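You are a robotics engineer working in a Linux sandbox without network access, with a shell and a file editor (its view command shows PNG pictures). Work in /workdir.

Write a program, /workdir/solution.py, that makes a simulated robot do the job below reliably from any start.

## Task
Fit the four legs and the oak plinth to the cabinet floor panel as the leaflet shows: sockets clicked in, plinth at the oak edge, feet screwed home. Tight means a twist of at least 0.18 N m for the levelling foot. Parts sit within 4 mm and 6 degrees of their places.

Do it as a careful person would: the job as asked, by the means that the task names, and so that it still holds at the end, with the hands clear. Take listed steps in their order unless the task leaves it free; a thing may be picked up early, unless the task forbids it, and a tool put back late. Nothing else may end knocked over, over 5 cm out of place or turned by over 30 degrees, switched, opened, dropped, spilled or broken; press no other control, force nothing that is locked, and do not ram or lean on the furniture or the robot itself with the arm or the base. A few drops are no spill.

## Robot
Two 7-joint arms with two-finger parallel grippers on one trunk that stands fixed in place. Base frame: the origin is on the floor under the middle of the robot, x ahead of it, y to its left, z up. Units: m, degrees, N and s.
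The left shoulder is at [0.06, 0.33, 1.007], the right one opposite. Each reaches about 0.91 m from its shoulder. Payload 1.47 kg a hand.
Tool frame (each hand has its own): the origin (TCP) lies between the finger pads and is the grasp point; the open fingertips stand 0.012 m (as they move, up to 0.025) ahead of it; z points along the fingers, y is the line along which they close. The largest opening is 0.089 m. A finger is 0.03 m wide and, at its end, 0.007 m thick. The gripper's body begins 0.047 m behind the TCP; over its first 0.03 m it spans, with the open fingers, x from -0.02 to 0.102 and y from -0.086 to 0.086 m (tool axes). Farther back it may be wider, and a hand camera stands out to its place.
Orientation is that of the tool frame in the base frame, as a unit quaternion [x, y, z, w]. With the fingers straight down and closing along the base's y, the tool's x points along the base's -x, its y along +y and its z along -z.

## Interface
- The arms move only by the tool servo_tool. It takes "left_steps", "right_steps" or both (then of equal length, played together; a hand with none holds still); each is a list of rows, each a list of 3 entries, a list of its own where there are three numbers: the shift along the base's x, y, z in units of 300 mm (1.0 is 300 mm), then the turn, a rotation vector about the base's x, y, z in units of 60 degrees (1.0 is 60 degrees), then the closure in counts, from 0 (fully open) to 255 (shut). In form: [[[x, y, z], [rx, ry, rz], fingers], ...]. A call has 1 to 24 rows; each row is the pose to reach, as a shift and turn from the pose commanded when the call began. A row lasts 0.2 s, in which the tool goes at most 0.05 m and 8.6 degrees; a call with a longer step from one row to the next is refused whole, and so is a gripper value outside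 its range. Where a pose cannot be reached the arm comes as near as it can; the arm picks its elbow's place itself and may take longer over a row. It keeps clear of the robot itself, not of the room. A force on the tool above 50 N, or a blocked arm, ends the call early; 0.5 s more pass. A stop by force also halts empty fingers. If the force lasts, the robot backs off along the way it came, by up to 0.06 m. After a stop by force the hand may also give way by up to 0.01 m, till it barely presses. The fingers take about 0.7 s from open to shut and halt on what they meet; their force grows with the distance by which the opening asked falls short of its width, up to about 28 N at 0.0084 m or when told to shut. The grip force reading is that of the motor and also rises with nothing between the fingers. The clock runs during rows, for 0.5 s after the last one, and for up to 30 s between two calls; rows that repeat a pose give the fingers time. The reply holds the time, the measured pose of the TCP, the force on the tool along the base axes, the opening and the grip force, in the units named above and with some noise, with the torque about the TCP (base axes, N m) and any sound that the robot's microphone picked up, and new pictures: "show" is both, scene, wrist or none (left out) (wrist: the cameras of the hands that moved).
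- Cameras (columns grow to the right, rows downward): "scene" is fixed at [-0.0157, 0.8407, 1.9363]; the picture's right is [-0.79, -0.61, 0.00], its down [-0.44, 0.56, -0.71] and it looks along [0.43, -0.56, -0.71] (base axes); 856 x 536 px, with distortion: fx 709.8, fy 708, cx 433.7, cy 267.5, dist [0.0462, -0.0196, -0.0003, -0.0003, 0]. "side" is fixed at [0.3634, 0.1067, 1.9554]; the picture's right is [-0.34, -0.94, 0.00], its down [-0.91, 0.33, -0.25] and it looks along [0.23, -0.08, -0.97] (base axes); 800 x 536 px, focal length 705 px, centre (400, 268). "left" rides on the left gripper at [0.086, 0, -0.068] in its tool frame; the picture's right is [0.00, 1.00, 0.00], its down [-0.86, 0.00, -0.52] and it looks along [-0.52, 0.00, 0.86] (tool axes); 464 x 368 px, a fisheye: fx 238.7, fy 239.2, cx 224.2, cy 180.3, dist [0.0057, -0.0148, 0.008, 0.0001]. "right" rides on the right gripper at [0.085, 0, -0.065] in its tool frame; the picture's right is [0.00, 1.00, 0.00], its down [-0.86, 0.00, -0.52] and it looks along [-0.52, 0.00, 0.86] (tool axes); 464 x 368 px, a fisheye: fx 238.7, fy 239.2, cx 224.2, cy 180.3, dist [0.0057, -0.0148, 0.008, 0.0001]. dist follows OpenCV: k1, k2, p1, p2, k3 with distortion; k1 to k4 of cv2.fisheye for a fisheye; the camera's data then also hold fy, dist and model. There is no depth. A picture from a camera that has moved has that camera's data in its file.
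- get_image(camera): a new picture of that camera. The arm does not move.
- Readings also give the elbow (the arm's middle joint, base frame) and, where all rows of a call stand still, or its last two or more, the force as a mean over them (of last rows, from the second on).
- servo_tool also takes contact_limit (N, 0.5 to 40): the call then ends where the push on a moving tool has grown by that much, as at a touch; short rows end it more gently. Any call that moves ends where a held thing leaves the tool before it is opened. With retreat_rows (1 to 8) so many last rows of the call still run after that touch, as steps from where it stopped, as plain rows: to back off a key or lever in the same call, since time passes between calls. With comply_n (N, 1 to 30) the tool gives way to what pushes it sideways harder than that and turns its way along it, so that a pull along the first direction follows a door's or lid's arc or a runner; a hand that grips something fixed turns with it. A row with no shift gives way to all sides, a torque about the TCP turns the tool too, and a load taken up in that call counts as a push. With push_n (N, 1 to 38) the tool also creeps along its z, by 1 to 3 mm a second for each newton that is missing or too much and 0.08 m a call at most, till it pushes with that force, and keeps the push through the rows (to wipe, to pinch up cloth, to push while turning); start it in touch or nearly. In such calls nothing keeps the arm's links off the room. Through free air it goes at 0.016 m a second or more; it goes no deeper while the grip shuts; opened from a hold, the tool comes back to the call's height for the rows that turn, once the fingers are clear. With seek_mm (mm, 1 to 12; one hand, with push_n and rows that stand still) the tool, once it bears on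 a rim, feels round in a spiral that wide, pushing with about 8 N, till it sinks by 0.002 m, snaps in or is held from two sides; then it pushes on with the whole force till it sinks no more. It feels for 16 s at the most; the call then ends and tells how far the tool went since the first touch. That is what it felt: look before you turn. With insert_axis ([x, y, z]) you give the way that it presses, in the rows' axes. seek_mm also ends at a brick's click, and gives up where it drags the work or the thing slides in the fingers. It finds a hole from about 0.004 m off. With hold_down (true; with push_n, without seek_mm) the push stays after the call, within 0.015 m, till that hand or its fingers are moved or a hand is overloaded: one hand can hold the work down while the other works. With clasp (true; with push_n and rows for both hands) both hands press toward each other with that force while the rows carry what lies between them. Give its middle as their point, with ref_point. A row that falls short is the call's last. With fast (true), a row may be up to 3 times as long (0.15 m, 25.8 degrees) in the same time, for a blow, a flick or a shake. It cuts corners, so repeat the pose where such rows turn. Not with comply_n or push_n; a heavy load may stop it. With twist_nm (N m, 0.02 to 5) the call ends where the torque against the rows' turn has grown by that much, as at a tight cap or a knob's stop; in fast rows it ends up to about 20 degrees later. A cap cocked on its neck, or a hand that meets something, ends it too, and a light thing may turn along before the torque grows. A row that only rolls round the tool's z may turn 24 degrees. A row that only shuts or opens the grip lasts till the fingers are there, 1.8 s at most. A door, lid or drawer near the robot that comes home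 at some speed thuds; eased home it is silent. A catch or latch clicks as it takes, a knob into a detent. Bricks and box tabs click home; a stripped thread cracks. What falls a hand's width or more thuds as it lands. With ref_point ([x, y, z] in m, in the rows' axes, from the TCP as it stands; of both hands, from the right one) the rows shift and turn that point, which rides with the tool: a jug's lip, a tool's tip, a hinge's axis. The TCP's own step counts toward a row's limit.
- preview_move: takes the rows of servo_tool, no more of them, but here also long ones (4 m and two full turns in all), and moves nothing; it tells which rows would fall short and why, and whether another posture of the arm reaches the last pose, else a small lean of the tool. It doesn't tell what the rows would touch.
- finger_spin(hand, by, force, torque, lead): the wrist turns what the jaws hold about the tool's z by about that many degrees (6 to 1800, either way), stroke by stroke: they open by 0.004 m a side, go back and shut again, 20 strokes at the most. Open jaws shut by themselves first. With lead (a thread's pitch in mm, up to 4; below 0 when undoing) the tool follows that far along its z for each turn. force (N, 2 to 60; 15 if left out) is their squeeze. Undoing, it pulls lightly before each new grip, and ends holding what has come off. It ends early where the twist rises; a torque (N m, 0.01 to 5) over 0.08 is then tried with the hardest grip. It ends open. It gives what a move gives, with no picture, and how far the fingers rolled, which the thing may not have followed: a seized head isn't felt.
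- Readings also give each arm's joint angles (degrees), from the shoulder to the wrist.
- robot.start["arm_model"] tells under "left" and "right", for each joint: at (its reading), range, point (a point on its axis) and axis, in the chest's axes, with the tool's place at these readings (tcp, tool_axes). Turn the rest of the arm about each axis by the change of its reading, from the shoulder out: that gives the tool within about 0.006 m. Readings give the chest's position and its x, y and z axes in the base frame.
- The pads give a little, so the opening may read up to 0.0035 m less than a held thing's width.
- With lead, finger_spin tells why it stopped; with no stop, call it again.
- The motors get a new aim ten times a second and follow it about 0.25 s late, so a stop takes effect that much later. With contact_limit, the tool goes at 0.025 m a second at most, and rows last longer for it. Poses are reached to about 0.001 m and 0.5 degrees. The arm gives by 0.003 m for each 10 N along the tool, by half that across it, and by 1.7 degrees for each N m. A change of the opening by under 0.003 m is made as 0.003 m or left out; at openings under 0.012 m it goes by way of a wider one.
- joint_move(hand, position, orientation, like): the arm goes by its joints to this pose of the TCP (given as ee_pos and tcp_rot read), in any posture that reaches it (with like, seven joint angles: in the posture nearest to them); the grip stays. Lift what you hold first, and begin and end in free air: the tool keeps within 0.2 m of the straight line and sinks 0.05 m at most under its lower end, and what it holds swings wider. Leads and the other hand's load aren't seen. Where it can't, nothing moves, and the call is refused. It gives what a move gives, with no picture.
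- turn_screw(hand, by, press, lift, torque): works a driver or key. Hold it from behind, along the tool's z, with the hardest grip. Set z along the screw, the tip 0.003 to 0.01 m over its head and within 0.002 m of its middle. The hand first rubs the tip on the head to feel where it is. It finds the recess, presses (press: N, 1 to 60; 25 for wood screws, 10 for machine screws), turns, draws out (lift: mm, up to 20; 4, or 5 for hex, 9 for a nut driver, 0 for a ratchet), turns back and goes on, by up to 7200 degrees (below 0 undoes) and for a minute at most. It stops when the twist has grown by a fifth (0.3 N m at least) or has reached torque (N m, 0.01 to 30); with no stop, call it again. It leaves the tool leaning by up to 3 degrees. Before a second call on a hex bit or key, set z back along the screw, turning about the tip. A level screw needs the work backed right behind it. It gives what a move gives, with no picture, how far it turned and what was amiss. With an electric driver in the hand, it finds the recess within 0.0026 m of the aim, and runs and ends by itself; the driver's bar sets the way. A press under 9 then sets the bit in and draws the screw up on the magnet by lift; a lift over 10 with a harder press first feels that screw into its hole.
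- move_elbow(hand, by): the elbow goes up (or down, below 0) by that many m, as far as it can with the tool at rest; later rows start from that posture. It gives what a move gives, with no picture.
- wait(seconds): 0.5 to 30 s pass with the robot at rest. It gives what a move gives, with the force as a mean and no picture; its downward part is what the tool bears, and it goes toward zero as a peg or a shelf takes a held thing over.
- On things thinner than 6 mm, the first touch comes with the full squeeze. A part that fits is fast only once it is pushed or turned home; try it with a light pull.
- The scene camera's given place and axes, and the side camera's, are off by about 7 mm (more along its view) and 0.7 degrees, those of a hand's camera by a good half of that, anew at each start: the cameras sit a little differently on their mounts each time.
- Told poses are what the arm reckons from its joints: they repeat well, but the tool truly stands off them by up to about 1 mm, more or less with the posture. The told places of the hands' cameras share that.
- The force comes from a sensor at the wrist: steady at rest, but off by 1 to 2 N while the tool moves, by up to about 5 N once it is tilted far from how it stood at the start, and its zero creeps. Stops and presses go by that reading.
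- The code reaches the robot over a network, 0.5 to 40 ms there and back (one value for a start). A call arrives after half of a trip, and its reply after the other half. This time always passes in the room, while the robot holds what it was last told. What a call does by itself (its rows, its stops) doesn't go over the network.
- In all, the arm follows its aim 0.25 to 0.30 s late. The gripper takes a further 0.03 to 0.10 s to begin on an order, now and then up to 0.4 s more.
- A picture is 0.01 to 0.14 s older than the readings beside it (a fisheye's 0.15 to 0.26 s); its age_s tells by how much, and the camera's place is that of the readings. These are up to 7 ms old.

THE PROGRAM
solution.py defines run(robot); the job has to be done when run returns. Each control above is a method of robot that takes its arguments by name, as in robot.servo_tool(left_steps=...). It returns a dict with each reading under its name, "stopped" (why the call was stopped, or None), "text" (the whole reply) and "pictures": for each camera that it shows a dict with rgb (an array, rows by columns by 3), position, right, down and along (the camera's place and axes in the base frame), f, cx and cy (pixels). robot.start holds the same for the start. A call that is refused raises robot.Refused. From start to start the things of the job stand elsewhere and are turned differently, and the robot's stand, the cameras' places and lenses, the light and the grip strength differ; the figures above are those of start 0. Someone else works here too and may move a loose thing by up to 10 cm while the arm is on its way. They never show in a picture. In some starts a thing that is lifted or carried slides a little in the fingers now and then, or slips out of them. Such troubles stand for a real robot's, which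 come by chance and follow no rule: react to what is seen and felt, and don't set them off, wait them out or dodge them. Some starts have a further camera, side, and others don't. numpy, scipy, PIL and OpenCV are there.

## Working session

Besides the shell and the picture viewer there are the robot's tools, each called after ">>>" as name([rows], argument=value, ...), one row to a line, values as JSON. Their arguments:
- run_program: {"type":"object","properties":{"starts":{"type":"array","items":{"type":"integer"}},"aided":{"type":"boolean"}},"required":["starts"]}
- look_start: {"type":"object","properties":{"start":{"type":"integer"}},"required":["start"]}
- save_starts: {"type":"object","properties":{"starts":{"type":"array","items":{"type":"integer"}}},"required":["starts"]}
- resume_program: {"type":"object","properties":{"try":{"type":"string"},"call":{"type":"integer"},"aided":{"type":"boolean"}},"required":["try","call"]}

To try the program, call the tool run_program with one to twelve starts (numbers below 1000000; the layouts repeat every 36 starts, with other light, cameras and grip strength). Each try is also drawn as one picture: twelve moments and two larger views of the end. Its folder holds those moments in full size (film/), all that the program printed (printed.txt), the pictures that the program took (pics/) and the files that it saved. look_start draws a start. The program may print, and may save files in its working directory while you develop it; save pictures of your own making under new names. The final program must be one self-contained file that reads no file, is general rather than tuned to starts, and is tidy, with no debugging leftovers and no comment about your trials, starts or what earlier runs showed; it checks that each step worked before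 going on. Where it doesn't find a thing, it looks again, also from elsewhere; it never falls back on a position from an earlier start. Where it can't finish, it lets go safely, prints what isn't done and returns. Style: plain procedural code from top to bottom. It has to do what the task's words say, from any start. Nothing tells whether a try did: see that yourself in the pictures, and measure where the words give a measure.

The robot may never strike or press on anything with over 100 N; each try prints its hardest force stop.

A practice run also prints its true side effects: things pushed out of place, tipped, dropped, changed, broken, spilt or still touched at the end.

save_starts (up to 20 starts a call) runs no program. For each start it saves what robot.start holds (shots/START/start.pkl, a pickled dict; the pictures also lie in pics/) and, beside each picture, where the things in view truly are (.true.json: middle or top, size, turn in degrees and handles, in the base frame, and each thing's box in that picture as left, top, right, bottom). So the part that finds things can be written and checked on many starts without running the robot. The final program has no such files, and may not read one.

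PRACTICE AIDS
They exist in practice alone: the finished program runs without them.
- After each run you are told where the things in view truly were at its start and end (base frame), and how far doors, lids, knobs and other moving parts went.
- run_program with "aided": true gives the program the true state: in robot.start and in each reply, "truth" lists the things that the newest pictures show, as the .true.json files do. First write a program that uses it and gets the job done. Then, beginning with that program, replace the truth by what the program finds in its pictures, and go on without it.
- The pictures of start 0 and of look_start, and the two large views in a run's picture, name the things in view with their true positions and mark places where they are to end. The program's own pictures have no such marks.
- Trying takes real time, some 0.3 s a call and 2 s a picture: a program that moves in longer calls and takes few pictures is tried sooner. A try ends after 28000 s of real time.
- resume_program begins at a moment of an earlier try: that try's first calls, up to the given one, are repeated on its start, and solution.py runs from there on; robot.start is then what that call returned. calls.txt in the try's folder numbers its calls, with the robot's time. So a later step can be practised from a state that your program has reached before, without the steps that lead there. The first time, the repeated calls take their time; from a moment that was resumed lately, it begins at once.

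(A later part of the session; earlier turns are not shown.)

```bash
cd /workdir && cat dev/p0_dev.py dev/p2_motion.py
```

```text
import pickle, time, os, sys
np.set_printoptions(precision=4, suppress=True, linewidth=220)
DEV = {"n": 0, "calls": 0, "log": open("log.txt", "w"), "truth": [], "stop": 99}
NAMES = {"leg socket": "socket", "leg tube": "tube", "levelling foot": "foot", "oak plinth": "plinth", "cabinet floor panel": "panel"}
HALF = {"socket": 0.020, "tube": 0.0465, "foot": 0.017, "panel": -0.009, "plinth": 0.04}


def log(*a):
    print(*a, file=DEV["log"], flush=True)


def trace(rows, options):
    r = state["last"]
    DEV["calls"] += 1
    extra = [l[:90] for l in r["text"].split("\n") if not l.startswith(("time", "left_", "right_", "chest", "left joints allow", "right joints allow", "truth", "stopped"))]
    options = " ".join("%s=%s" % (k[:4], v) for k, v in options.items() if k != "insert_axis") if isinstance(options, dict) else options
    for h in rows:
        log("  #%d t=%.1f %s n=%d" % (DEV["calls"], r["time"], h[0].upper(), len(rows[h])), "[%.4f %.4f %.4f %.1f %.1f %.1f]" % tuple(here(h)), "F", r[h + "_wrist_force"], "Tz", r[h + "_ft_torque"][2], "w", r[h + "_grip_width"], "g", r[h + "_grip_force"], options or "", "STOP " + r["stopped"].replace("stopped in ", "").replace("the force on the tool changed by as much as was asked", "touch").split("; the commanded")[0] if r["stopped"] else "", extra or "", "q", " ".join("%.0f" % a for a in r[h + "_joint angles"]))


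def true_thing(t):
    kind = NAMES.get(t["name"], t["name"])
    axes = turn_about(UP, t["yaw"] + 90 if kind == "plinth" else wrap(2 * (t["yaw"] + 90)) / 2 if kind == "panel" else 0)
    return dict(thing(kind, np.array(t["centre"]) - UP * HALF.get(kind, 0) - (0.028 * axes[:, 0] if kind == "plinth" else 0), axes), tilt=t["tilt"])


def keep(view, reply):
    DEV["calls"] += 2
    DEV["n"] += 1
    hand, tag = view["hand"], sys._getframe(2).f_code.co_name
    tag = {"look_over_table": "survey", "look_round": "round" if state["cameras set"] else "cal", "look_for_part": "part"}.get(tag, tag)
    pic = dict(view, tcp=state["last"][hand + "_ee_pos"], quat=state["last"][hand + "_tcp_rot"], width=view["opening"], truth=reply.get("truth") or [], tag=tag, world={k: state.get(k) for k in ("panel", "loose", "fitted", "held", "table", "mount", "white")})
    pickle.dump(pic, open("v_%03d_%s_%s.pkl" % (DEV["n"], hand[0], tag), "wb"))
    log("  #%d picture %d %s %s" % (DEV["calls"], DEV["n"], hand, tag))
    now = [true_thing(t) for t in pic["truth"]]
    DEV["truth"] = now + (DEV["truth"] if tag in ("survey", "cal") else [])
    for t in now:
        if t["tilt"] > 5 and t["kind"] in HALF:
            log("TILTED", t["kind"], t["place"], t["tilt"])
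    if view["load"]:
        for t in now:
            if t["kind"] == view["load"]["kind"] and np.linalg.norm(t["place"] - view["load"]["place"]) < 0.04:
                log("INHAND", t["kind"], np.round(1000 * (t["place"] - view["load"]["place"]), 1), t["tilt"])


def report(what, item, good, share):
    c = [t for t in DEV["truth"] if t["kind"] == item["kind"]]
    t = min(c, key=lambda t: np.linalg.norm(t["place"] - item["place"])) if c else None
    log("SEEN", what, item["kind"], item["place"], "%.1f" % heading(item["axes"][:, 0]), good, "%.2f" % share, *(["err", np.round(1000 * (item["place"] - t["place"]), 1), "%.1f" % wrap(heading(item["axes"][:, 0]) - heading(t["axes"][:, 0]))] if t else []))


def checkpoint(tag):
    log("CHECKPOINT", tag, DEV["calls"])
    pickle.dump({k: v for k, v in state.items() if k not in ("robot", "last", "hand points")}, open("state_%s_%d.pkl" % (tag, DEV["calls"]), "wb"))


def resumed():
    if RESUME:
        state.update(pickle.loads(RESUME))
    return bool(RESUME)


# ---------------------------------------------------------------- moving

def reading(hand, name):
    return np.array(state["last"][f"{hand}_{name}"])


def pose(hand):
    return reading(hand, "ee_pos"), Rotation.from_quat(reading(hand, "tcp_rot")).as_matrix()


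def here(hand):
    return stance_of(hand, *pose(hand))


def rows_for(hand, stances):
    position, axes = pose(hand)
    return [[((s[:3] - position) / 0.3).tolist(),
             (Rotation.from_matrix(axes_of(s) @ axes.T).as_rotvec(degrees=True) / 60.0).tolist(),
             state["fingers"][hand]] for s in stances]


def still_rows(hand, count):
    return [[[0.0] * 3, [0.0] * 3, state["fingers"][hand]]] * count


def play(rows, **options):
    """Run rows, given by hand; returns why they stopped, or None."""
    state["last"] = state["robot"].servo_tool(**{f"{hand}_steps": r for hand, r in rows.items()}, **options)
    trace(rows, options)  # DEV
    state["snapped"] |= "snap" in state["last"]["text"].partition("heard")[2]
    for hand, part in state["held"].items():
        if part and reading(hand, "grip_width") < GRIP_WIDTH[part["kind"]] - 0.007:
            state["held"][hand], state["last at"][part["kind"]] = None, reading(hand, "ee_pos")
            raise Trouble(f"the {part['kind']} slipped out of the {hand} hand")
    return state["last"]["stopped"]


def path(start, goals, step):
    stances = []
    for goal in goals:
        change = goal - start
        if np.abs(change * [1000, 1000, 1000, 1, 1, 1]).max() < 3 and goal is not goals[-1]:
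            continue
        count = int(np.ceil(max(np.linalg.norm(change[:3]) / step, np.linalg.norm(change[3:]) / 8.0, 1.0)))
        stances += [start + change * k / count for k in range(1, count + 1)] + [goal]
        start = goal
    return stances[:-1]


def move(hand, *goals, step=0.045, opening=None):
    """Go through free air by way of the goals."""
    if opening is not None:
        state["fingers"][hand] = closure(opening)
    stances = path(here(hand), goals, step)
    for k in range(0, len(stances), 23):
        end = stances[k:k + 23][-1]
        stopped = play({hand: rows_for(hand, stances[k:k + 23])})
        if not stopped and np.linalg.norm(here(hand)[:3] - end[:3]) > 0.003:
            stopped = play({hand: still_rows(hand, 1)})
        error = here(hand) - end
        if stopped or np.linalg.norm(error[:3]) > 0.015 or np.linalg.norm(wrap(error[3:])) > 4.0:
            raise Trouble(f"the {hand} hand did not get through: {stopped or 'out of reach'}")


def settle(hand, goal):
    """Take out what is left of a move's error."""
    for _ in range(2):
        if np.linalg.norm(here(hand)[:3] - goal[:3]) > 0.0008:
            play({hand: rows_for(hand, path(here(hand), [goal], 0.01) + [goal])})


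def feel(hand, goal, limit=5.0):
    """Go slowly to the goal; returns whether a touch stopped the hand short of it."""
    stopped = play({hand: rows_for(hand, path(here(hand), [goal], 0.01)[:24])}, contact_limit=limit)
    return np.linalg.norm(here(hand)[:3] - goal[:3]) > (0.003 if stopped else 0.010)


def press(hand, force, rows, **options):
    """Push down. The arm yields outwards under a load, so the push is aimed a little inwards."""
    inward = unit((shoulder(hand) - here(hand)[:3]) * [1, 1, 0])
    axis = -UP if "seek_mm" in options else unit(0.3 * inward - UP)
    play({hand: still_rows(hand, rows)}, push_n=force, insert_axis=axis.tolist(), **options)


def closure(opening):
    return int(np.clip(round(255 * (1 - opening / 0.0888)), 0, 255))


def set_fingers(hand, opening):
    state["fingers"][hand] = closure(opening)
    play({hand: still_rows(hand, 1)})
    return reading(hand, "grip_width")


def within_reach(hand, stance):
    """The stance, drawn in towards the shoulder as far as need be."""
    inward = unit((shoulder(hand) - stance[:3]) * [1, 1, 0])
    for _ in range(40):
        if spare_reach(hand, stance) > 0.008:
            break
        stance = shifted(stance, 0.005 * inward)
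    return stance


def aloft(hand, stance):
    return within_reach(hand, raised(stance, max(0.0, state["table"] + TRAVEL_HEIGHT - stance[2])))


def parking(hand):
    place = shoulder(hand) + [0.52, 0.10 * SIDE[hand], 0.0]
    return stance_at(place, bearing(hand, place))


def lift_elbow(hand):
    """Bring the elbow back on top if it has swung aside, so that the shoulder stays in the middle of its range."""
    aside = np.cross(unit(wrist_point(hand, here(hand)) * [1, 1, 0]), UP) @ (reading(hand, "elbow") - shoulder(hand))
    if abs(aside) > 0.11:
        state["last"] = state["robot"].move_elbow(hand=hand, by=0.3)
        trace({hand: []}, "elbow %.2f" % aside)  # DEV


def unfold(hand):
    """Go by the joints to the parking place, with the elbow up and the wrist in the middle of its range."""
    goal = parking(hand)
    state["last"] = state["robot"].joint_move(
        hand=hand, position=goal[:3].tolist(), orientation=Rotation.from_matrix(axes_of(goal)).as_quat().tolist(),
        like=[-goal[3], 10, 0, 95, 0, 85, 0])
    trace({hand: []}, "joint_move")  # DEV


def cross(hand, goal, opening=None):
    """Go over everything on the table to the goal."""
    try:
        move(hand, aloft(hand, here(hand)), aloft(hand, goal), goal, opening=opening)
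    except Trouble:
        if "at its end" not in state["last"]["text"] or here(hand)[2] < state["table"] + TRAVEL_HEIGHT - 0.03:
            raise
        log("JOINT LIMIT")  # DEV
        unfold(hand)
        move(hand, aloft(hand, goal), goal)
    lift_elbow(hand)


def can_visit(hand, *goals):
    """Whether the arm can go over the table to each of the goals in turn."""
    stops = [here(hand), aloft(hand, here(hand))] + [s for goal in goals for s in (aloft(hand, goal), goal, aloft(hand, goal))]
    stances = [a + (b - a) * k / 3 for a, b in zip(stops, stops[1:-1]) for k in (1, 2, 3)]
    reply = state["robot"].preview_move(**{f"{hand}_steps": rows_for(hand, stances)})
    DEV["calls"] += 1; log("PREVIEW", hand, *goals, reply["text"])  # DEV
    return "fall short" not in reply["text"]


def park(hand):
    if np.linalg.norm(here(hand)[:3] - parking(hand)[:3]) > 0.02:
        cross(hand, parking(hand))


def travel(hand, goal, opening=None):
    park(OTHER[hand])
    cross(hand, goal, opening)
```

```bash
cd /workdir && cat dev/p4_steps.py
```

```text
# ---------------------------------------------------------------- what stands where

def count(kind):
    return sum(k == kind for k, _ in state["fitted"])


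def panel_turn():
    return heading(state["panel"]["axes"][:, 0])


def seat_of(kind, leg, panel=None):
    """A part as it sits on the panel."""
    panel = panel or state["panel"]
    if kind == "plinth":
        return thing(kind, to_world(panel, [HOLES[0, 0] - RING_AHEAD, 0, 0]), panel["axes"])
    height = FOOT_HOME if kind == "foot" and ("run down", leg) in state["fitted"] else SEAT[kind]
    return thing(kind, to_world(panel, HOLES[leg] + UP * height))


def fitted_parts(but_leg=None, panel=None):
    return [seat_of(kind, leg, panel) for kind, leg in state["fitted"]
            if kind in WANTED and (leg != but_leg or kind == "plinth")]


def obstacles(but_part=None, but_leg=None):
    loose = [p for p in state["loose"] if p is not but_part]
    return [state["panel"], *state["fixtures"].values(), *fitted_parts(but_leg), *loose]


def grip_point(part):
    return part["place"] + UP * GRIP_HEIGHT[part["kind"]]


def foot_top(leg):
    return seat_of("foot", leg)["place"] + UP * SHAPES["foot"][-1][2]


def open_for(kind):
    return GRIP_WIDTH[kind] + 0.020


# ---------------------------------------------------------------- planning

def best_stance(hand, part, tilt, things):
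    """The stance on a part, at this tilt, that is best for room and reach: its score, below 0 for none, and itself."""
    kind, point = part["kind"], grip_point(part)
    offsets = sorted(range(-110, 111, 10), key=abs)
    if kind == "plinth":
        offsets = [wrap(heading(part["axes"][:, 0]) - 90 * SIDE[OTHER[hand]] - bearing(hand, point))]
    best = (-1.0, None)
    for offset in offsets:
        stance = stance_at(point, bearing(hand, point) + offset, tilt)
        spare = min(spare_reach(hand, stance), spare_reach(hand, raised(stance, RISE[kind])))
        if abs(offset) > 135 or spare < 0.004 or wrist_bend(hand, aloft(hand, stance)) < 10:
            continue
        bonus = 0.3 * min(spare, 0.02) + 1e-4 * min(wrist_bend(hand, stance), 15) - 2e-5 * abs(offset) - 1e-4 * tilt
        if 0.03 + bonus > best[0]:
            gap = min(clearance(raised(stance, h), open_for(kind), things) for h in (0.0, 0.03))
            score = min(gap, 0.015) + 0.015 + bonus
            if gap > 0.004 and score > best[0]:
                best = (score, stance)
    return best


def plan_carry(kind):
    """The part to take next, its leg, the hand and the stances at both ends; None where no part can be brought."""
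    parts = [p for p in state["loose"] if p["kind"] == kind]
    legs = [leg for leg in range(WANTED[kind]) if (kind, leg) not in state["fitted"]]
    if not parts:
        raise Trouble(f"no loose {kind} is to be seen")
    plans = {(i, j): (-1.0,) for i in range(len(parts)) for j in range(len(legs))}
    for hand in HANDS:
        for tilt in (0, 15, 25, 32, 39, 46):
            grasps = [best_stance(hand, part, tilt, obstacles(but_part=part)) for part in parts]
            places = [best_stance(hand, seat_of(kind, leg), tilt, obstacles(but_leg=leg)) for leg in legs]
            for i, j in plans:
                score = min(grasps[i][0], places[j][0])
                if score > plans[i, j][0]:
                    plans[i, j] = (score, parts[i], legs[j], hand, grasps[i][1], places[j][1])
    pairings = [list(zip(range(len(parts)), order)) for order in permutations(range(len(legs)), len(parts))]
    pairing = max(pairings, key=lambda pairs: sum(plans[pair][0] for pair in pairs))
    best = max((plans[pair] for pair in pairing), key=lambda plan: plan[0])
    return best[1:] if best[0] > 0 else None


def moved_panel(change, share=1.0):
    return displaced(state["panel"], share * np.asarray(change))


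def plan_slide():
    """The shift and turn that take the panel nearest to the work place without its meeting anything."""
    wanted = np.array([*(WORK_PLACE - state["panel"]["place"][:2]), 0.0, -panel_turn()])
    corners = np.array([(1, 1), (1, -1), (-1, -1), (-1, 1), (1, 1)]) * PANEL_HALF
    rim = np.vstack([np.linspace([*a, -0.004], [*b, -0.004], 30) for a, b in zip(corners, corners[1:])])
    others = state["loose"] + list(state["fixtures"].values())

    def room(change, share):
        return min([distance_to(item, to_world(moved_panel(change, share), rim)).min() for item in others] + [0.012])

    changes = [wanted * [x, y, 0, turn] for x in (1, 0.75, 0.5, 0) for y in (1, 0.66, 0.33, 0) for turn in (1, 0.5, 0)]
    for change in sorted(changes, key=lambda c: np.linalg.norm((wanted - c) * [1, 1, 0, 0.002])):
        if all(room(change, share) > room(change, 0.0) - 0.003 for share in (0.25, 0.5, 0.75, 1.0)):
            return change


def plan_turning(turner, leg, hold):
    """The stance in which a hand can twist a foot, clear of the other hand that holds its tube."""
    point, best = foot_top(leg) + UP * 0.004, (0.0, None)
    for tilt in (15, 22, 30, 38):
        for azimuth in range(-130, 131, 10):
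            sweep = [stance_at(point, azimuth - a, tilt) for a in (0, 20, 40)]
            if min(spare_reach(turner, raised(s, 0.04)) for s in sweep) > 0.008:
                gap = min(min(hands_gap(s, 0.066, hold, 0.03), clearance(s, 0.066, obstacles(but_leg=leg)) + 0.01) for s in sweep)
                best = max(best, (gap + 2e-4 * (38 - tilt), sweep[0]), key=lambda b: b[0])
    if best[1] is None:
        raise Trouble("there is no room to twist a foot")
    return best[1]


# ---------------------------------------------------------------- handling

def take(hand, part, grasp):
    kind = part["kind"]
    turn = heading(part["axes"][:, 0])
    travel(hand, raised(grasp, RISE[kind]), open_for(kind))
    move(hand, raised(grasp, LOOK_FROM[kind]))
    look_for_part(hand, part)
    grasp = stance_at(grip_point(part), grasp[3] + wrap(heading(part["axes"][:, 0]) - turn), grasp[4])
    if feel(hand, grasp):
        raise Trouble(f"the hand met something on its way down to the {kind}")
    settle(hand, grasp)
    look_for_part(hand, part)
    if abs(set_fingers(hand, 0.0) - GRIP_WIDTH[kind]) > 0.004:
        raise Trouble(f"the fingers did not close on the {kind}")
    position, axes = pose(hand)
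    part["in hand"] = thing(kind, (grasp[:3] - UP * GRIP_HEIGHT[kind] - position) @ axes, axes.T @ part["axes"])
    part["taken at"] = grasp
    state["held"][hand] = part
    state["loose"] = [p for p in state["loose"] if p is not part]
    move(hand, raised(grasp, RISE[kind]), step=0.02)


def let_go(hand, kind):
    state["held"][hand] = None
    set_fingers(hand, open_for(kind))
    move(hand, within_reach(hand, raised(here(hand), RISE[kind])), step=0.025)


def put_back(hand):
    """Stand the held part where it was taken from."""
    kind, place = state["held"][hand]["kind"], state["held"][hand]["taken at"]
    travel(hand, raised(place, RISE[kind]))
    move(hand, raised(place, 0.035))
    feel(hand, raised(place, -0.008), 4.0)
    press(hand, 8.0, 5)
    press(hand, 1.0, 4)
    let_go(hand, kind)


def bring(hand, kind, leg, place):
    """Carry the held part over its seat, as the panel is seen now; returns the stance in which it would sit."""
    behind = -0.003 * place[4] * turn_about(UP, place[3])[:, 0]
    travel(hand, aloft(hand, shifted(place, behind)))
    turn = panel_turn()
    look_for_panel(take_picture(hand))
    place = stance_at(grip_point(seat_of(kind, leg)), place[3] + panel_turn() - turn, place[4])
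    over = raised(place, LEAD_IN[kind] + 0.020)
    move(hand, aloft(hand, place), raised(place, RISE[kind]), over, step=0.03)
    settle(hand, over)
    return place


def is_fast(hand):
    """Try the held part with a light pull."""
    start, slack = here(hand), reading(hand, "wrist_force")[2]
    feel(hand, raised(start, 0.004), 3.0)
    pull = slack - reading(hand, "wrist_force")[2]
    feel(hand, start, 10.0)
    return pull > 3.0


def insert(hand, kind, place):
    state["snapped"] = False
    entered = place[2] + min(0.6 * LEAD_IN[kind], 0.015)
    for limit in (4.0, 6.0):
        if here(hand)[2] > entered:
            feel(hand, raised(place, -0.003), limit)
    if here(hand)[2] > entered:
        press(hand, 9.0, 4, seek_mm=6)
    if here(hand)[2] > entered + 0.002:
        raise Trouble(f"the {kind} did not go in")
    for force in (30.0, 38.0) if kind == "socket" else (10.0,):
        if not state["snapped"]:
            press(hand, force, 7 if kind == "socket" else 4)
    press(hand, 1.0, 4)
    log("inserted", kind, "off", here(hand) - place, state["snapped"])  # DEV
    if kind == "socket" and not (state["snapped"] or is_fast(hand)):
        raise Trouble("the socket did not click in")
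    if kind != "socket" and here(hand)[2] < place[2] - 0.004:
        raise Trouble(f"the {kind} has missed its seat")


def slide_panel():
    """Slide the panel towards the work place by its two front legs, one in each hand; returns whether it went."""
    kind, change = "tube" if count("tube") == 4 else "socket", plan_slide()
    if np.linalg.norm(change * [1, 1, 0, 0.003]) < 0.012 or not {(kind, 0), (kind, 1)} <= set(state["fitted"]):
        return False

    def stances(share):
        panel = moved_panel(change, share)
        height = 0.064 if kind == "tube" else GRIP_HEIGHT[kind] + SEAT[kind]
        return {hand: stance_at(to_world(panel, HOLES[leg] + UP * height), heading(panel["axes"][:, 0]) - 35 * SIDE[hand], 22)
                for leg, hand in enumerate(HANDS)}

    for hand in HANDS:
        move(hand, aloft(hand, here(hand)))
    for hand in sorted(HANDS, key=lambda h: np.linalg.norm(here(h)[:3] - state["panel"]["place"])):
        goal = stances(0.0)[hand]
        cross(hand, raised(goal, RISE[kind]), open_for(kind))
        if feel(hand, goal):
            raise Trouble(f"the {hand} hand met something on its way down to the leg")
    if any(abs(set_fingers(hand, 0.0) - GRIP_WIDTH[kind]) > 0.004 for hand in HANDS):
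        raise Trouble("the fingers did not close on the leg")
    steps = [stances(0.5 - 0.5 * np.cos(np.pi * k / 14)) for k in range(1, 15)]
    play({hand: rows_for(hand, [s[hand] for s in steps]) for hand in HANDS})
    state["panel"] = moved_panel(change)
    for hand in HANDS:
        set_fingers(hand, open_for(kind))
    for hand in HANDS:
        move(hand, aloft(hand, here(hand)), step=0.03)
    park("left")
    look_for_panel(take_picture("right"))
    return True


# ---------------------------------------------------------------- the steps

def fit_part(kind):
    if kind == "plinth":
        slide_panel()
    plan = plan_carry(kind) or (slide_panel() and plan_carry(kind))
    if not plan:
        raise Trouble(f"no {kind} can be brought to its place")
    part, leg, hand, grasp, place = plan
    log("PLAN", kind, leg, hand, grasp, place)  # DEV
    take(hand, part, grasp)
    insert(hand, kind, bring(hand, kind, leg, place))
    state["fitted"].append((kind, leg))
    let_go(hand, kind)


def run_down(leg):
    """Spin a foot down its thread with one hand, bearing on it so that the tube stays."""
    hand = HANDS[leg % 2]
    ahead = bearing(hand, foot_top(leg))
    travel(hand, aloft(hand, stance_at(foot_top(leg), ahead + 60.0)), 0.067)
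    look_for_panel(take_picture(hand))
    start = stance_at(foot_top(leg), ahead + 120.0)
    move(hand, raised(start, 0.04))
    if feel(hand, start):
        raise Trouble("the hand met something on its way down to the foot")
    settle(hand, start)
    turns = [[0, 0, -k * 23.5 / 60] for k in range(11)]
    rows = [[[0, 0, 0], turn, 255] for turn in turns[:1] + turns] + [[[0, 0, 0], turn, closure(0.067)] for turn in turns[::-1]]
    for _ in range(5):
        play({hand: rows}, push_n=12.0)
    move(hand, within_reach(hand, raised(here(hand), 0.05)), step=0.025)
    view = take_picture(hand)
    look_for_panel(view)
    foot, good, share = refine(thing("foot", to_world(state["panel"], HOLES[leg] + UP * FOOT_HOME)), [view], [], height=True)
    report("spun", foot, good, share)  # DEV
    if good < 20 or to_local(state["panel"], foot["place"])[2] > FOOT_HOME + 0.003:
        raise Trouble("the foot has not gone down its thread")
    state["fitted"].append(("run down", leg))


def twist(turner, start):
    """Turn a foot in small steps, stroke by stroke, till it bears enough of a twist; returns whether it does."""
    for _ in range(12):
        slack = reading(turner, "ft_torque")[2]
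        if abs(set_fingers(turner, 0.0) - GRIP_WIDTH["foot"]) > 0.004:
            raise Trouble("the fingers did not close on the foot")
        most = 0.0
        for _ in range(7):
            if most < ENOUGH_TWIST:
                play({turner: [[[0, 0, 0], [0, 0, -6 / 60], 255]] * 2})
                most = max(most, reading(turner, "ft_torque")[2] - slack)
        log("TWIST", most)  # DEV
        set_fingers(turner, 0.066)
        if most >= ENOUGH_TWIST:
            return True
        move(turner, start)
    return False


def grip_tube(holder, hold):
    """The fingers just fit between the plinth's ring and the foot's skirt; the opening tells if they are on either."""
    for _ in range(3):
        settle(holder, hold)
        width = set_fingers(holder, 0.0)
        if abs(width - GRIP_WIDTH["tube"]) < 0.003:
            return
        set_fingers(holder, 0.046)
        hold = raised(hold, 0.002 if width > 0.038 else -0.002)
    raise Trouble("the fingers did not close on the tube")


def tighten(leg):
    """Hold a tube from the side with one hand and screw its foot home with the other."""
    holder, turner = HANDS[leg % 2], HANDS[1 - leg % 2]
    point = to_world(state["panel"], HOLES[leg] + UP * 0.0685)
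    hold = stance_at(point, panel_turn() - SIDE[holder] * (120 if leg < 2 else 95), 88)
    along = axes_of(hold)[:, 2]
    hold = shifted(hold, -0.012 * along)
    start, back = plan_turning(turner, leg, hold), shifted(hold, -0.05 * along)
    if here(holder)[4] < 60:
        travel(holder, stance_at(back[:3] + UP * 0.12, back[3], 30), 0.044)
    move(holder, raised(back, 0.10))
    lift_elbow(holder)
    move(holder, raised(back, 0.03))
    if feel(holder, back) or feel(holder, hold):
        raise Trouble("the hand met something on its way to the tube")
    grip_tube(holder, hold)
    cross(turner, raised(start, 0.04), 0.066)
    if feel(turner, start):
        raise Trouble("the hand met something on its way down to the foot")
    settle(turner, start)
    if not twist(turner, start):
        raise Trouble("the foot does not get tight")
    state["fitted"].append(("tight", leg))
    move(turner, raised(here(turner), 0.04), step=0.02)
    park(turner)
    set_fingers(holder, 0.044)
    move(holder, back, raised(back, 0.10), step=0.02)
    if leg >= 2:
        move(holder, stance_at(back[:3] + UP * 0.12, back[3], 30))


def next_step():
    for kind, wanted in WANTED.items():
        if count(kind) < wanted:
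            return fit_part(kind)
    if count("run down") < 4:
        return run_down([leg for leg in (1, 3, 2, 0) if ("run down", leg) not in state["fitted"]][0])
    return tighten([leg for leg in (0, 2, 1, 3) if ("tight", leg) not in state["fitted"]][0])


def back_off():
    """Get both hands out of the work, empty."""
    for hand in HANDS:
        if not state["held"][hand] and state["fingers"][hand] == 255:
            set_fingers(hand, reading(hand, "grip_width") + 0.014)
    for hand in sorted(HANDS, key=lambda h: here(h)[4]):
        stance = here(hand)
        if stance[4] > 60:
            park(OTHER[hand])
            back = shifted(stance, -0.05 * axes_of(stance)[:, 2])
            move(hand, back, raised(back, 0.10), stance_at(back[:3] + UP * 0.12, back[3], 30), step=0.02)
        move(hand, aloft(hand, here(hand)), step=0.025)
    for hand in HANDS:
        if state["held"][hand]:
            put_back(hand)
        park(hand)


def run(robot):
    state.update({"robot": robot, "last": robot.start, "hand points": {}, "fingers": dict.fromkeys(HANDS, 0),
                  "held": dict.fromkeys(HANDS), "fitted": [], "loose": [], "fixtures": {}, "snapped": False,
                  "cameras set": False})
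    state["table"] = shoulder("left")[2] - TRAVEL_HEIGHT - 0.03
    troubles, lost = 0, True
    if not resumed():  # DEV
      for hand in sorted(HANDS, key=lambda h: -SIDE[h] * reading(h, "ee_pos")[1]):
        unfold(hand)
    else:  # DEV
        lost = False  # DEV
    while count("tight") < 4 and troubles < 3:
        try:
            if lost:
                back_off()
                survey()
            checkpoint(len(state["fitted"]))  # DEV
            if len(state["fitted"]) >= DEV["stop"]: return  # DEV
            next_step()
            troubles, lost = 0, False
        except (Trouble, robot.Refused) as trouble:
            print(f"{trouble}; looking again")
            log("TROUBLE", trouble)  # DEV
            troubles, lost = troubles + 1, True
        except Exception as error:  # DEV
            import traceback  # DEV
            log(traceback.format_exc())  # DEV
            print("ERROR", repr(error))  # DEV
            return  # DEV
    try:
        back_off()
    except (Trouble, robot.Refused) as trouble:
        print(trouble)
    undone = [f"{wanted - count(step)} x {step}" for step, wanted in {**WANTED, "tight": 4}.items() if count(step) < wanted]
    print("Not done: " + ", ".join(undone) if undone else "All four legs and the plinth are fitted.")
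```

```bash
cd /workdir && cat dev/p3a_pictures.py
```

```text
# ---------------------------------------------------------------- reading pictures

def project(view, points, mount=None):
    """Pixels of points in a hand's picture, with the camera's mount put right."""
    mount = state["mount"][view["hand"]] if mount is None else mount
    told = np.column_stack([view["right"], view["down"], view["along"]])
    local = ((points - view["position"]) @ told - mount[:3]) @ Rotation.from_rotvec(mount[3:]).as_matrix()
    radial = np.hypot(local[..., 0], local[..., 1]) + 1e-12
    angle = np.minimum(np.arctan2(radial, local[..., 2]), 1.5)
    bent = angle * np.polyval([*view["dist"][::-1], 1.0], angle ** 2)
    return local[..., :2] * (bent / radial)[..., None] * [view["f"], view["fy"]] + [view["cx"], view["cy"]]


def sample(image, pixels, beyond=0.0):
    return ndimage.map_coordinates(image, [pixels[..., 1], pixels[..., 0]], order=1, cval=beyond)


def ramp(values, low, high):
    return np.clip((values - low) / (high - low), 0.0, 1.0)


def whitest(views):
    """The colour that white has in these pictures."""
    colours = np.vstack([view["rgb"][:int(view["cy"] + 0.5 * view["fy"])].reshape(-1, 3) for view in views])
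    white = np.median(colours[colours[:, 2] >= np.percentile(colours[:, 2], 96)], axis=0) + 1.0
    return white / white.mean()


def tones(view):
    """Maps of a picture: how black, pale or green each pixel is, and a signal for each kind of edge."""
    if "tones" not in view:
        balanced = view["rgb"] / state["white"][view["hand"]]
        red, green, blue = np.moveaxis(ndimage.gaussian_filter(balanced, (0.6, 0.6, 0)), 2, 0)
        total = red + green + blue + 40.0
        warm, leafy = (red - blue) / total, ramp((green - red) / total, 0.025, 0.05)
        wood = np.percentile(total[warm >= min(0.08, warm.max())], 70)
        colourful = np.maximum(warm, 1.6 * (green - red) / total)
        view["tones"] = {
            "black": ramp(total / wood, 0.75, 0.50) * ramp(warm, 0.11, 0.06) * (1 - leafy),
            "pale": ramp(total / wood, 0.30, 0.50) * ramp(warm, 0.07, 0.03) * (1 - leafy),
            "green": leafy,
            "wooden": ramp(warm, 0.02, 0.05),
            "thin": ramp(total / ndimage.grey_closing(total, 9), 0.9, 0.6),
            "white edge": 3.0 * blue / wood,
            "hole edge": -3.0 * blue / wood,
            "black edge": -3.0 * (np.sqrt(np.maximum(1.5 * green - 0.5 * blue, 0) / wood + 0.02) + colourful),
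            "grey edge": -4.0 * colourful,
            "oak edge": 3.0 * red / wood,
        }
    return view["tones"]


def circle(radius, height, middle=(0.0, 0.0), count=40):
    angles = np.arange(count + 1) * 2 * np.pi / count
    return np.column_stack([middle[0] + radius * np.cos(angles), middle[1] + radius * np.sin(angles), 0 * angles + height])


def box_corners(low, high):
    return np.array([(x, y, z) for x in (low[0], high[0]) for y in (low[1], high[1]) for z in (low[2], high[2])])


def lumps(item):
    """A thing as clouds of points whose hulls make it up."""
    if item["kind"] in SHAPES:
        clouds = [np.vstack([circle(r, a), circle(r, b)]) for r, a, b in SHAPES[item["kind"]]]
    elif item["kind"] == "plinth":
        thick, long, high = BOARD_HALF
        clouds = [box_corners((-thick, y, 0), (thick, y + long / 6, 2 * high)) for y in np.arange(-6, 6) * long / 6]
        for y in (HOLES[0, 1], HOLES[1, 1]):
            rims = np.stack([circle(r, z, (RING_AHEAD, y), 20) for r in RING_RADII for z in RING_HEIGHTS], axis=1)
            clouds += [rims[k:k + 2].reshape(-1, 3) for k in range(20)]
            clouds.append(box_corners((thick, y - 0.017, RING_HEIGHTS[0] - 0.012), (0.023, y + 0.017, RING_HEIGHTS[1] + 0.012)))
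    else:
        clouds = [box_corners((x, y, -PANEL_THICK), (x + PANEL_HALF[0], y + PANEL_HALF[1], 0))
                  for x in (-PANEL_HALF[0], 0) for y in (-PANEL_HALF[1], 0)]
    return [to_world(item, cloud) for cloud in clouds]


def paint(view, clouds):
    """A mask of the clouds' hulls, three times as fine as the picture."""
    mask = np.zeros(3 * np.array(view["rgb"].shape[:2]), np.uint8)
    for cloud in clouds:
        hull = cv2.convexHull(np.round(16 * (3 * project(view, cloud) + 1)).astype(np.int32))
        cv2.fillConvexPoly(mask, hull, 1, shift=4)
    return mask


def cover(view, things):
    """The mask of what the things, the hand itself and its load hide in a picture."""
    if "own" not in view:
        position, axes = view["tool"]
        fingers = [box_corners(b[0::2], b[1::2]) @ axes.T + position for b in hand_boxes(view["opening"])[:10]]
        own = cv2.dilate(paint(view, fingers + (lumps(view["load"]) if view["load"] else [])), np.ones((31, 31), np.uint8))
        rows, columns = np.indices(own.shape) / 3
        own[(rows > view["cy"] + 0.55 * view["fy"]) | (np.hypot(columns - view["cx"], rows - view["cy"]) > 1.02 * view["f"])] = 1
        view["own"] = own
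    return view["own"] | paint(view, [cloud for item in things for cloud in lumps(item)])


def is_free(mask, pixels):
    return sample(mask, 3 * pixels + 1, beyond=1) == 0


def outlines(item, eye):
    """The lines that may bound a thing, in its own frame: pairs of an edge kind and points that run counter-clockwise."""
    eye, kind = to_local(item, eye), item["kind"]
    if kind in SHAPES:
        lines = []
        for r, a, b in SHAPES[kind][kind != "tube":]:
            lines += [circle(r, a), circle(r, b)]
            spread = np.degrees(np.arccos(min(r / np.hypot(*eye[:2]), 1.0)))
            for side in (1, -1):
                foot = r * turn_about(UP, heading(eye) + side * spread)[:, 0]
                lines.append(np.linspace(foot + UP * a, foot + UP * b, int((b - a) / 0.004) + 2)[::side])
        return [("grey edge" if kind == "tube" else "black edge", line) for line in lines]
    if kind == "plinth":
        thick, long, high = BOARD_HALF
        lines = [("oak edge", np.linspace([s * thick, -s * long, 2 * high], [s * thick, s * long, 2 * high], 80)[3:-3])
                 for s in (1, -1) if s * eye[0] < thick]
        return lines + [("black edge", circle(r, z, (RING_AHEAD, y))[::way]) for y in HOLES[:2, 1]
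                        for z in RING_HEIGHTS for r, way in zip(RING_RADII, (-1, 1))]
    (x, y), front = PANEL_HALF, OAK_EDGE - PANEL_HALF[0]
    corners = np.array([[front, y, 0], [front, -y, 0], [x, -y, 0], [x, y, 0], [front, y, 0]])
    lines = [("white edge", np.linspace(a, b, 40)[1:-1]) for k, (a, b) in enumerate(zip(corners, corners[1:]))
             if k == 0 or np.cross(b - a, eye - a)[2] > 0]
    for leg, hole in enumerate(HOLES):
        if ("socket", leg) in state["fitted"]:
            socket = thing("socket", hole + UP * SEAT["socket"])
            lines += [(edge, line + socket["place"]) for edge, line in outlines(socket, eye)]
        else:
            lines.append(("hole edge", circle(HOLE_RADIUS, 0.0, hole, 16)))
    return lines


def drop(signal, across):
    profile = sample(signal, across, np.nan)
    return np.nan_to_num(profile[:, :-4] - profile[:, 4:])


def find_edges(view, item, others, reach):
    """Look for a thing's edges within some pixels of where they should be.

    Returns the outline's points in the thing's frame, their normals in the picture, the pixels at which an edge
    was found, and whether one was."""
    mask = cover(view, others + ([] if item["kind"] == "panel" else [item]))
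    steps = np.arange(-reach - 1.0, reach + 1.1, 0.5)
    found = []
    for edge, line in outlines(item, view["position"]):
        pixels = project(view, to_world(item, line))
        normals = unit(np.gradient(pixels, axis=0))[:, ::-1] * [-1, 1]
        probes = (0.8, 2.0, 4.0) if edge in ("black edge", "grey edge", "oak edge") else (-3.0, 0.0, 4.0)
        seen = np.all([is_free(mask, pixels + probe * normals) for probe in probes], axis=0)
        line, pixels, normals = line[seen], pixels[seen], normals[seen]
        across = pixels[:, None] + steps[:, None] * normals[:, None]
        fall = drop(tones(view)[edge], across)
        if edge == "grey edge":
            fall += 0.4 * np.abs(drop(tones(view)["white edge"], across))
        best = np.argmax((fall * (1 - 0.5 * np.abs(steps[2:-2]) / reach))[:, 1:-1], axis=1) + 1
        before, peak, after = (fall[np.arange(len(best)), best + k] for k in (-1, 0, 1))
        offset = steps[2:-2][best] + 0.25 * (after - before) / np.maximum(2 * peak - before - after, np.abs(after - before) + 1e-9)
        found.append((line, normals, pixels + offset[:, None] * normals, peak > 0.07))
    return [np.concatenate(column) for column in zip(*found)]


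def displaced(item, change):
    """The thing, shifted by x, y, z and turned about the upright."""
    return dict(item, place=item["place"] + change[:3], axes=turn_about(UP, change[3]) @ item["axes"])


def misfit(view, item, edges, mount=None):
    points, normals, pixels, found = edges
    return ((project(view, to_world(item, points), mount) - pixels) * normals).sum(1)[found]


def refine(item, views, others, reaches=(6.0, 3.0, 2.0), height=False):
    """Fit a thing to its edges in the pictures; returns it, with the number of points that fit and their share."""
    free = np.array([1.0, 1.0, height, 0.0 if item["kind"] in SHAPES else 400.0]) * 0.001
    for reach in reaches:
        seats = fitted_parts(panel=item) if item["kind"] == "panel" else []
        edges = [find_edges(view, item, others + seats, reach) for view in views]

        def residuals(change):
            moved = displaced(item, change[:4] * free)
            return np.concatenate([misfit(v, moved, e) - change[4] for v, e in zip(views, edges)] + [change * [0.1, 0.1, 0.1, 0.1, 3.0]])

        fit = least_squares(residuals, np.zeros(5), loss="cauchy", f_scale=reach / 4)
        item = displaced(item, fit.x[:4] * free)
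    good = int((np.abs(fit.fun[:-5]) < 1.3).sum())
    return item, good, good / max(sum(len(e[0]) for e in edges), 1)


def fit_mounts(views):
    """Work out how the hands' cameras really sit, along with the panel's place, from several views of the panel."""
    for reach in (10.0, 6.0, 3.0, 2.0):
        panel = state["panel"]
        edges = [find_edges(view, panel, state["loose"] + fitted_parts(), reach) for view in views]
        before = np.concatenate([state["mount"][hand] for hand in HANDS])

        def residuals(values):
            mounts, moved = dict(zip(HANDS, values[:12].reshape(2, 6))), displaced(panel, values[12:16] * [1, 1, 1, 400])
            return np.concatenate([misfit(v, moved, e, mounts[v["hand"]]) - values[16] for v, e in zip(views, edges)] + [values[:12] * 100])

        fit = least_squares(residuals, np.r_[before, np.zeros(5)], loss="cauchy", f_scale=reach / 4, x_scale=0.001)
        state["mount"] = dict(zip(HANDS, fit.x[:12].reshape(2, 6)))
        state["panel"] = displaced(panel, fit.x[12:16] * [1, 1, 1, 400])
    state["table"] = state["panel"]["place"][2] - PANEL_THICK
    return np.mean(np.abs(fit.fun) < 1.0)


def table_grid(step):
    """Points that span the part of the table within the arms' reach."""
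    ahead = shoulder("left")[0]
    return np.stack(np.meshgrid(np.arange(0.36, 1.02, step) + ahead, np.arange(-0.68, 0.68, step), [0.0], indexing="ij"), -1)[:, :, 0]


def seen_as(views, tone, points, things=()):
    """For each picture: a tone at the points, and whether they are in plain view."""
    for view in views:
        pixels = project(view, points)
        yield sample(tones(view)[tone], pixels), is_free(cover(view, things), pixels)


def search_panel(views, heights):
    """Where the panel's white face fits the pictures best, as seen from above."""
    step, best = 0.006, (-np.inf, None)
    grid = table_grid(step)
    patch = np.stack(np.meshgrid(*[np.arange(-36, 37) * step] * 2, [0.0], indexing="ij"), -1)[:, :, 0]
    for height in heights:
        pale, seen = np.array(list(zip(*seen_as(views, "pale", grid + UP * height))))
        picture = (((2 * pale - 1) * seen).sum(0) / np.maximum(seen.sum(0), 1)).astype(np.float32)
        for turn in range(-45, 46, 3):
            local = patch @ turn_about(UP, turn)
            gap = outside(np.abs(local[..., :2] - [OAK_EDGE / 2, 0]) - PANEL_HALF + [OAK_EDGE / 2, 0])
            inside, around = (gap < 0) * (1.0 + 2 * (gap > -0.03)), (gap > 0) & (gap < 0.02)
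            score = cv2.filter2D(picture, -1, inside / inside.sum() - 0.5 * around / around.sum(), borderType=cv2.BORDER_CONSTANT)
            if score.max() > best[0]:
                best = (score.max(), thing("panel", grid.reshape(-1, 3)[score.argmax()] + UP * height, turn_about(UP, turn)))
    return best[1]


def search(views, tone, height, inside, around, things, least=0.45):
    """Places on the table, best first, where a pattern shows: the tone at the points inside and not at those around.

    The points are given along the line of sight, across it, and up from the height."""
    places = table_grid(0.004).reshape(-1, 3) + UP * height
    places = places[np.max([value * free for value, free in seen_as(views, tone, places[:, None] + inside[::9], things)], axis=(0, 2)) > 0.6]
    total, weight = np.zeros((2, len(places)))
    for view in views:
        away = unit((places - view["position"]) * [1, 1, 0])
        points = places[:, None] + np.vstack([inside, around]) @ np.stack([away, np.cross(UP, away), 0 * away + UP], axis=1)
        value, free = next(seen_as([view], tone, points, things))
        groups = [(value[:, k] * free[:, k]).sum(1) / np.maximum(free[:, k].sum(1), 1) for k in (np.s_[:len(inside)], np.s_[len(inside):])]
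        trust = np.minimum(free[:, :len(inside)].mean(1), free[:, len(inside):].mean(1)) ** 2 * (0.4 / np.linalg.norm(places - view["position"], axis=1)) ** 4
        total += trust * (groups[0] - groups[1])
        weight += trust
    score, peaks = total / (weight + 0.04), []
    while len(score) and score.max() > least and len(peaks) < 16:
        peaks.append(places[score.argmax()])
        if state.get("verbose"): print("   peak", tone, peaks[-1], score.max(), weight[score.argmax()])  # DEV
        score[np.linalg.norm(places - peaks[-1], axis=1) < 0.03] = 0.0
    return peaks


def search_round(views, kind, things):
    (wide, low, high), (top, _, height) = max(SHAPES[kind]), SHAPES[kind][-1]
    levels = np.linspace(low + 0.004, min(high, height), 6)
    inside = np.vstack([[0, 0, height], circle(0.75 * top, height, count=12), [[0, s * 0.6 * wide, z] for z in levels for s in (-1, 0, 1)]])
    around = [[0, s * (wide + 0.006), z] for z in levels[::1 if kind == "tube" else 5] for s in (-1, 1)]
    around = np.vstack([around, circle(wide + 0.007, height, count=16)[[0, 1, 2, 14, 15]], circle(wide + 0.007, SHAPES[kind][kind == "socket"][1], count=16)[6:11]])
    base = state["table"] + (TRAY_HEIGHT + SEAT["socket"] if kind == "socket" else 0.0)
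    parts = []
    for place in search(views, "pale" if kind == "tube" else "black", base, inside, around, things):
        green, free = np.array(list(zip(*seen_as(views, "green", circle(0.034, state["table"] + TRAY_HEIGHT, place)))))
        if kind == "tube" or (kind == "socket") == ((green * free).sum() > 0.3 * free.sum()):
            parts.append(thing(kind, place))
    return parts


def search_plinth(views, things):
    """The plinth is known by its two rings, the right way apart, with dark brackets on the board's side."""
    level = np.mean(RING_HEIGHTS)
    band = circle(np.mean(RING_RADII), level, count=16)
    around = np.vstack([circle(0.006, level, count=8), circle(0.027, level, count=8)])
    plinths = []
    for a, b in permutations(search(views, "thin", state["table"] + STAND_HEIGHT, band, around, things, 0.2), 2):
        if abs(np.linalg.norm(a - b) - 2 * HOLES[0, 1]) < 0.012:
            axes = turn_about(UP, heading(a - b) - 90)
            plinth = thing("plinth", (a + b) / 2 - RING_AHEAD * axes[:, 0], axes)
            brackets = to_world(plinth, [[x, y + d, RING_HEIGHTS[1]] for x in (0.012, 0.016) for y in HOLES[:2, 1] for d in (-0.006, 0, 0.006)])
            plinths.append((sum((value * free).sum() for value, free in seen_as(views, "black", brackets)), plinth))
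    return [plinth for _, plinth in sorted(plinths, key=lambda pair: -pair[0])[:3]]
```

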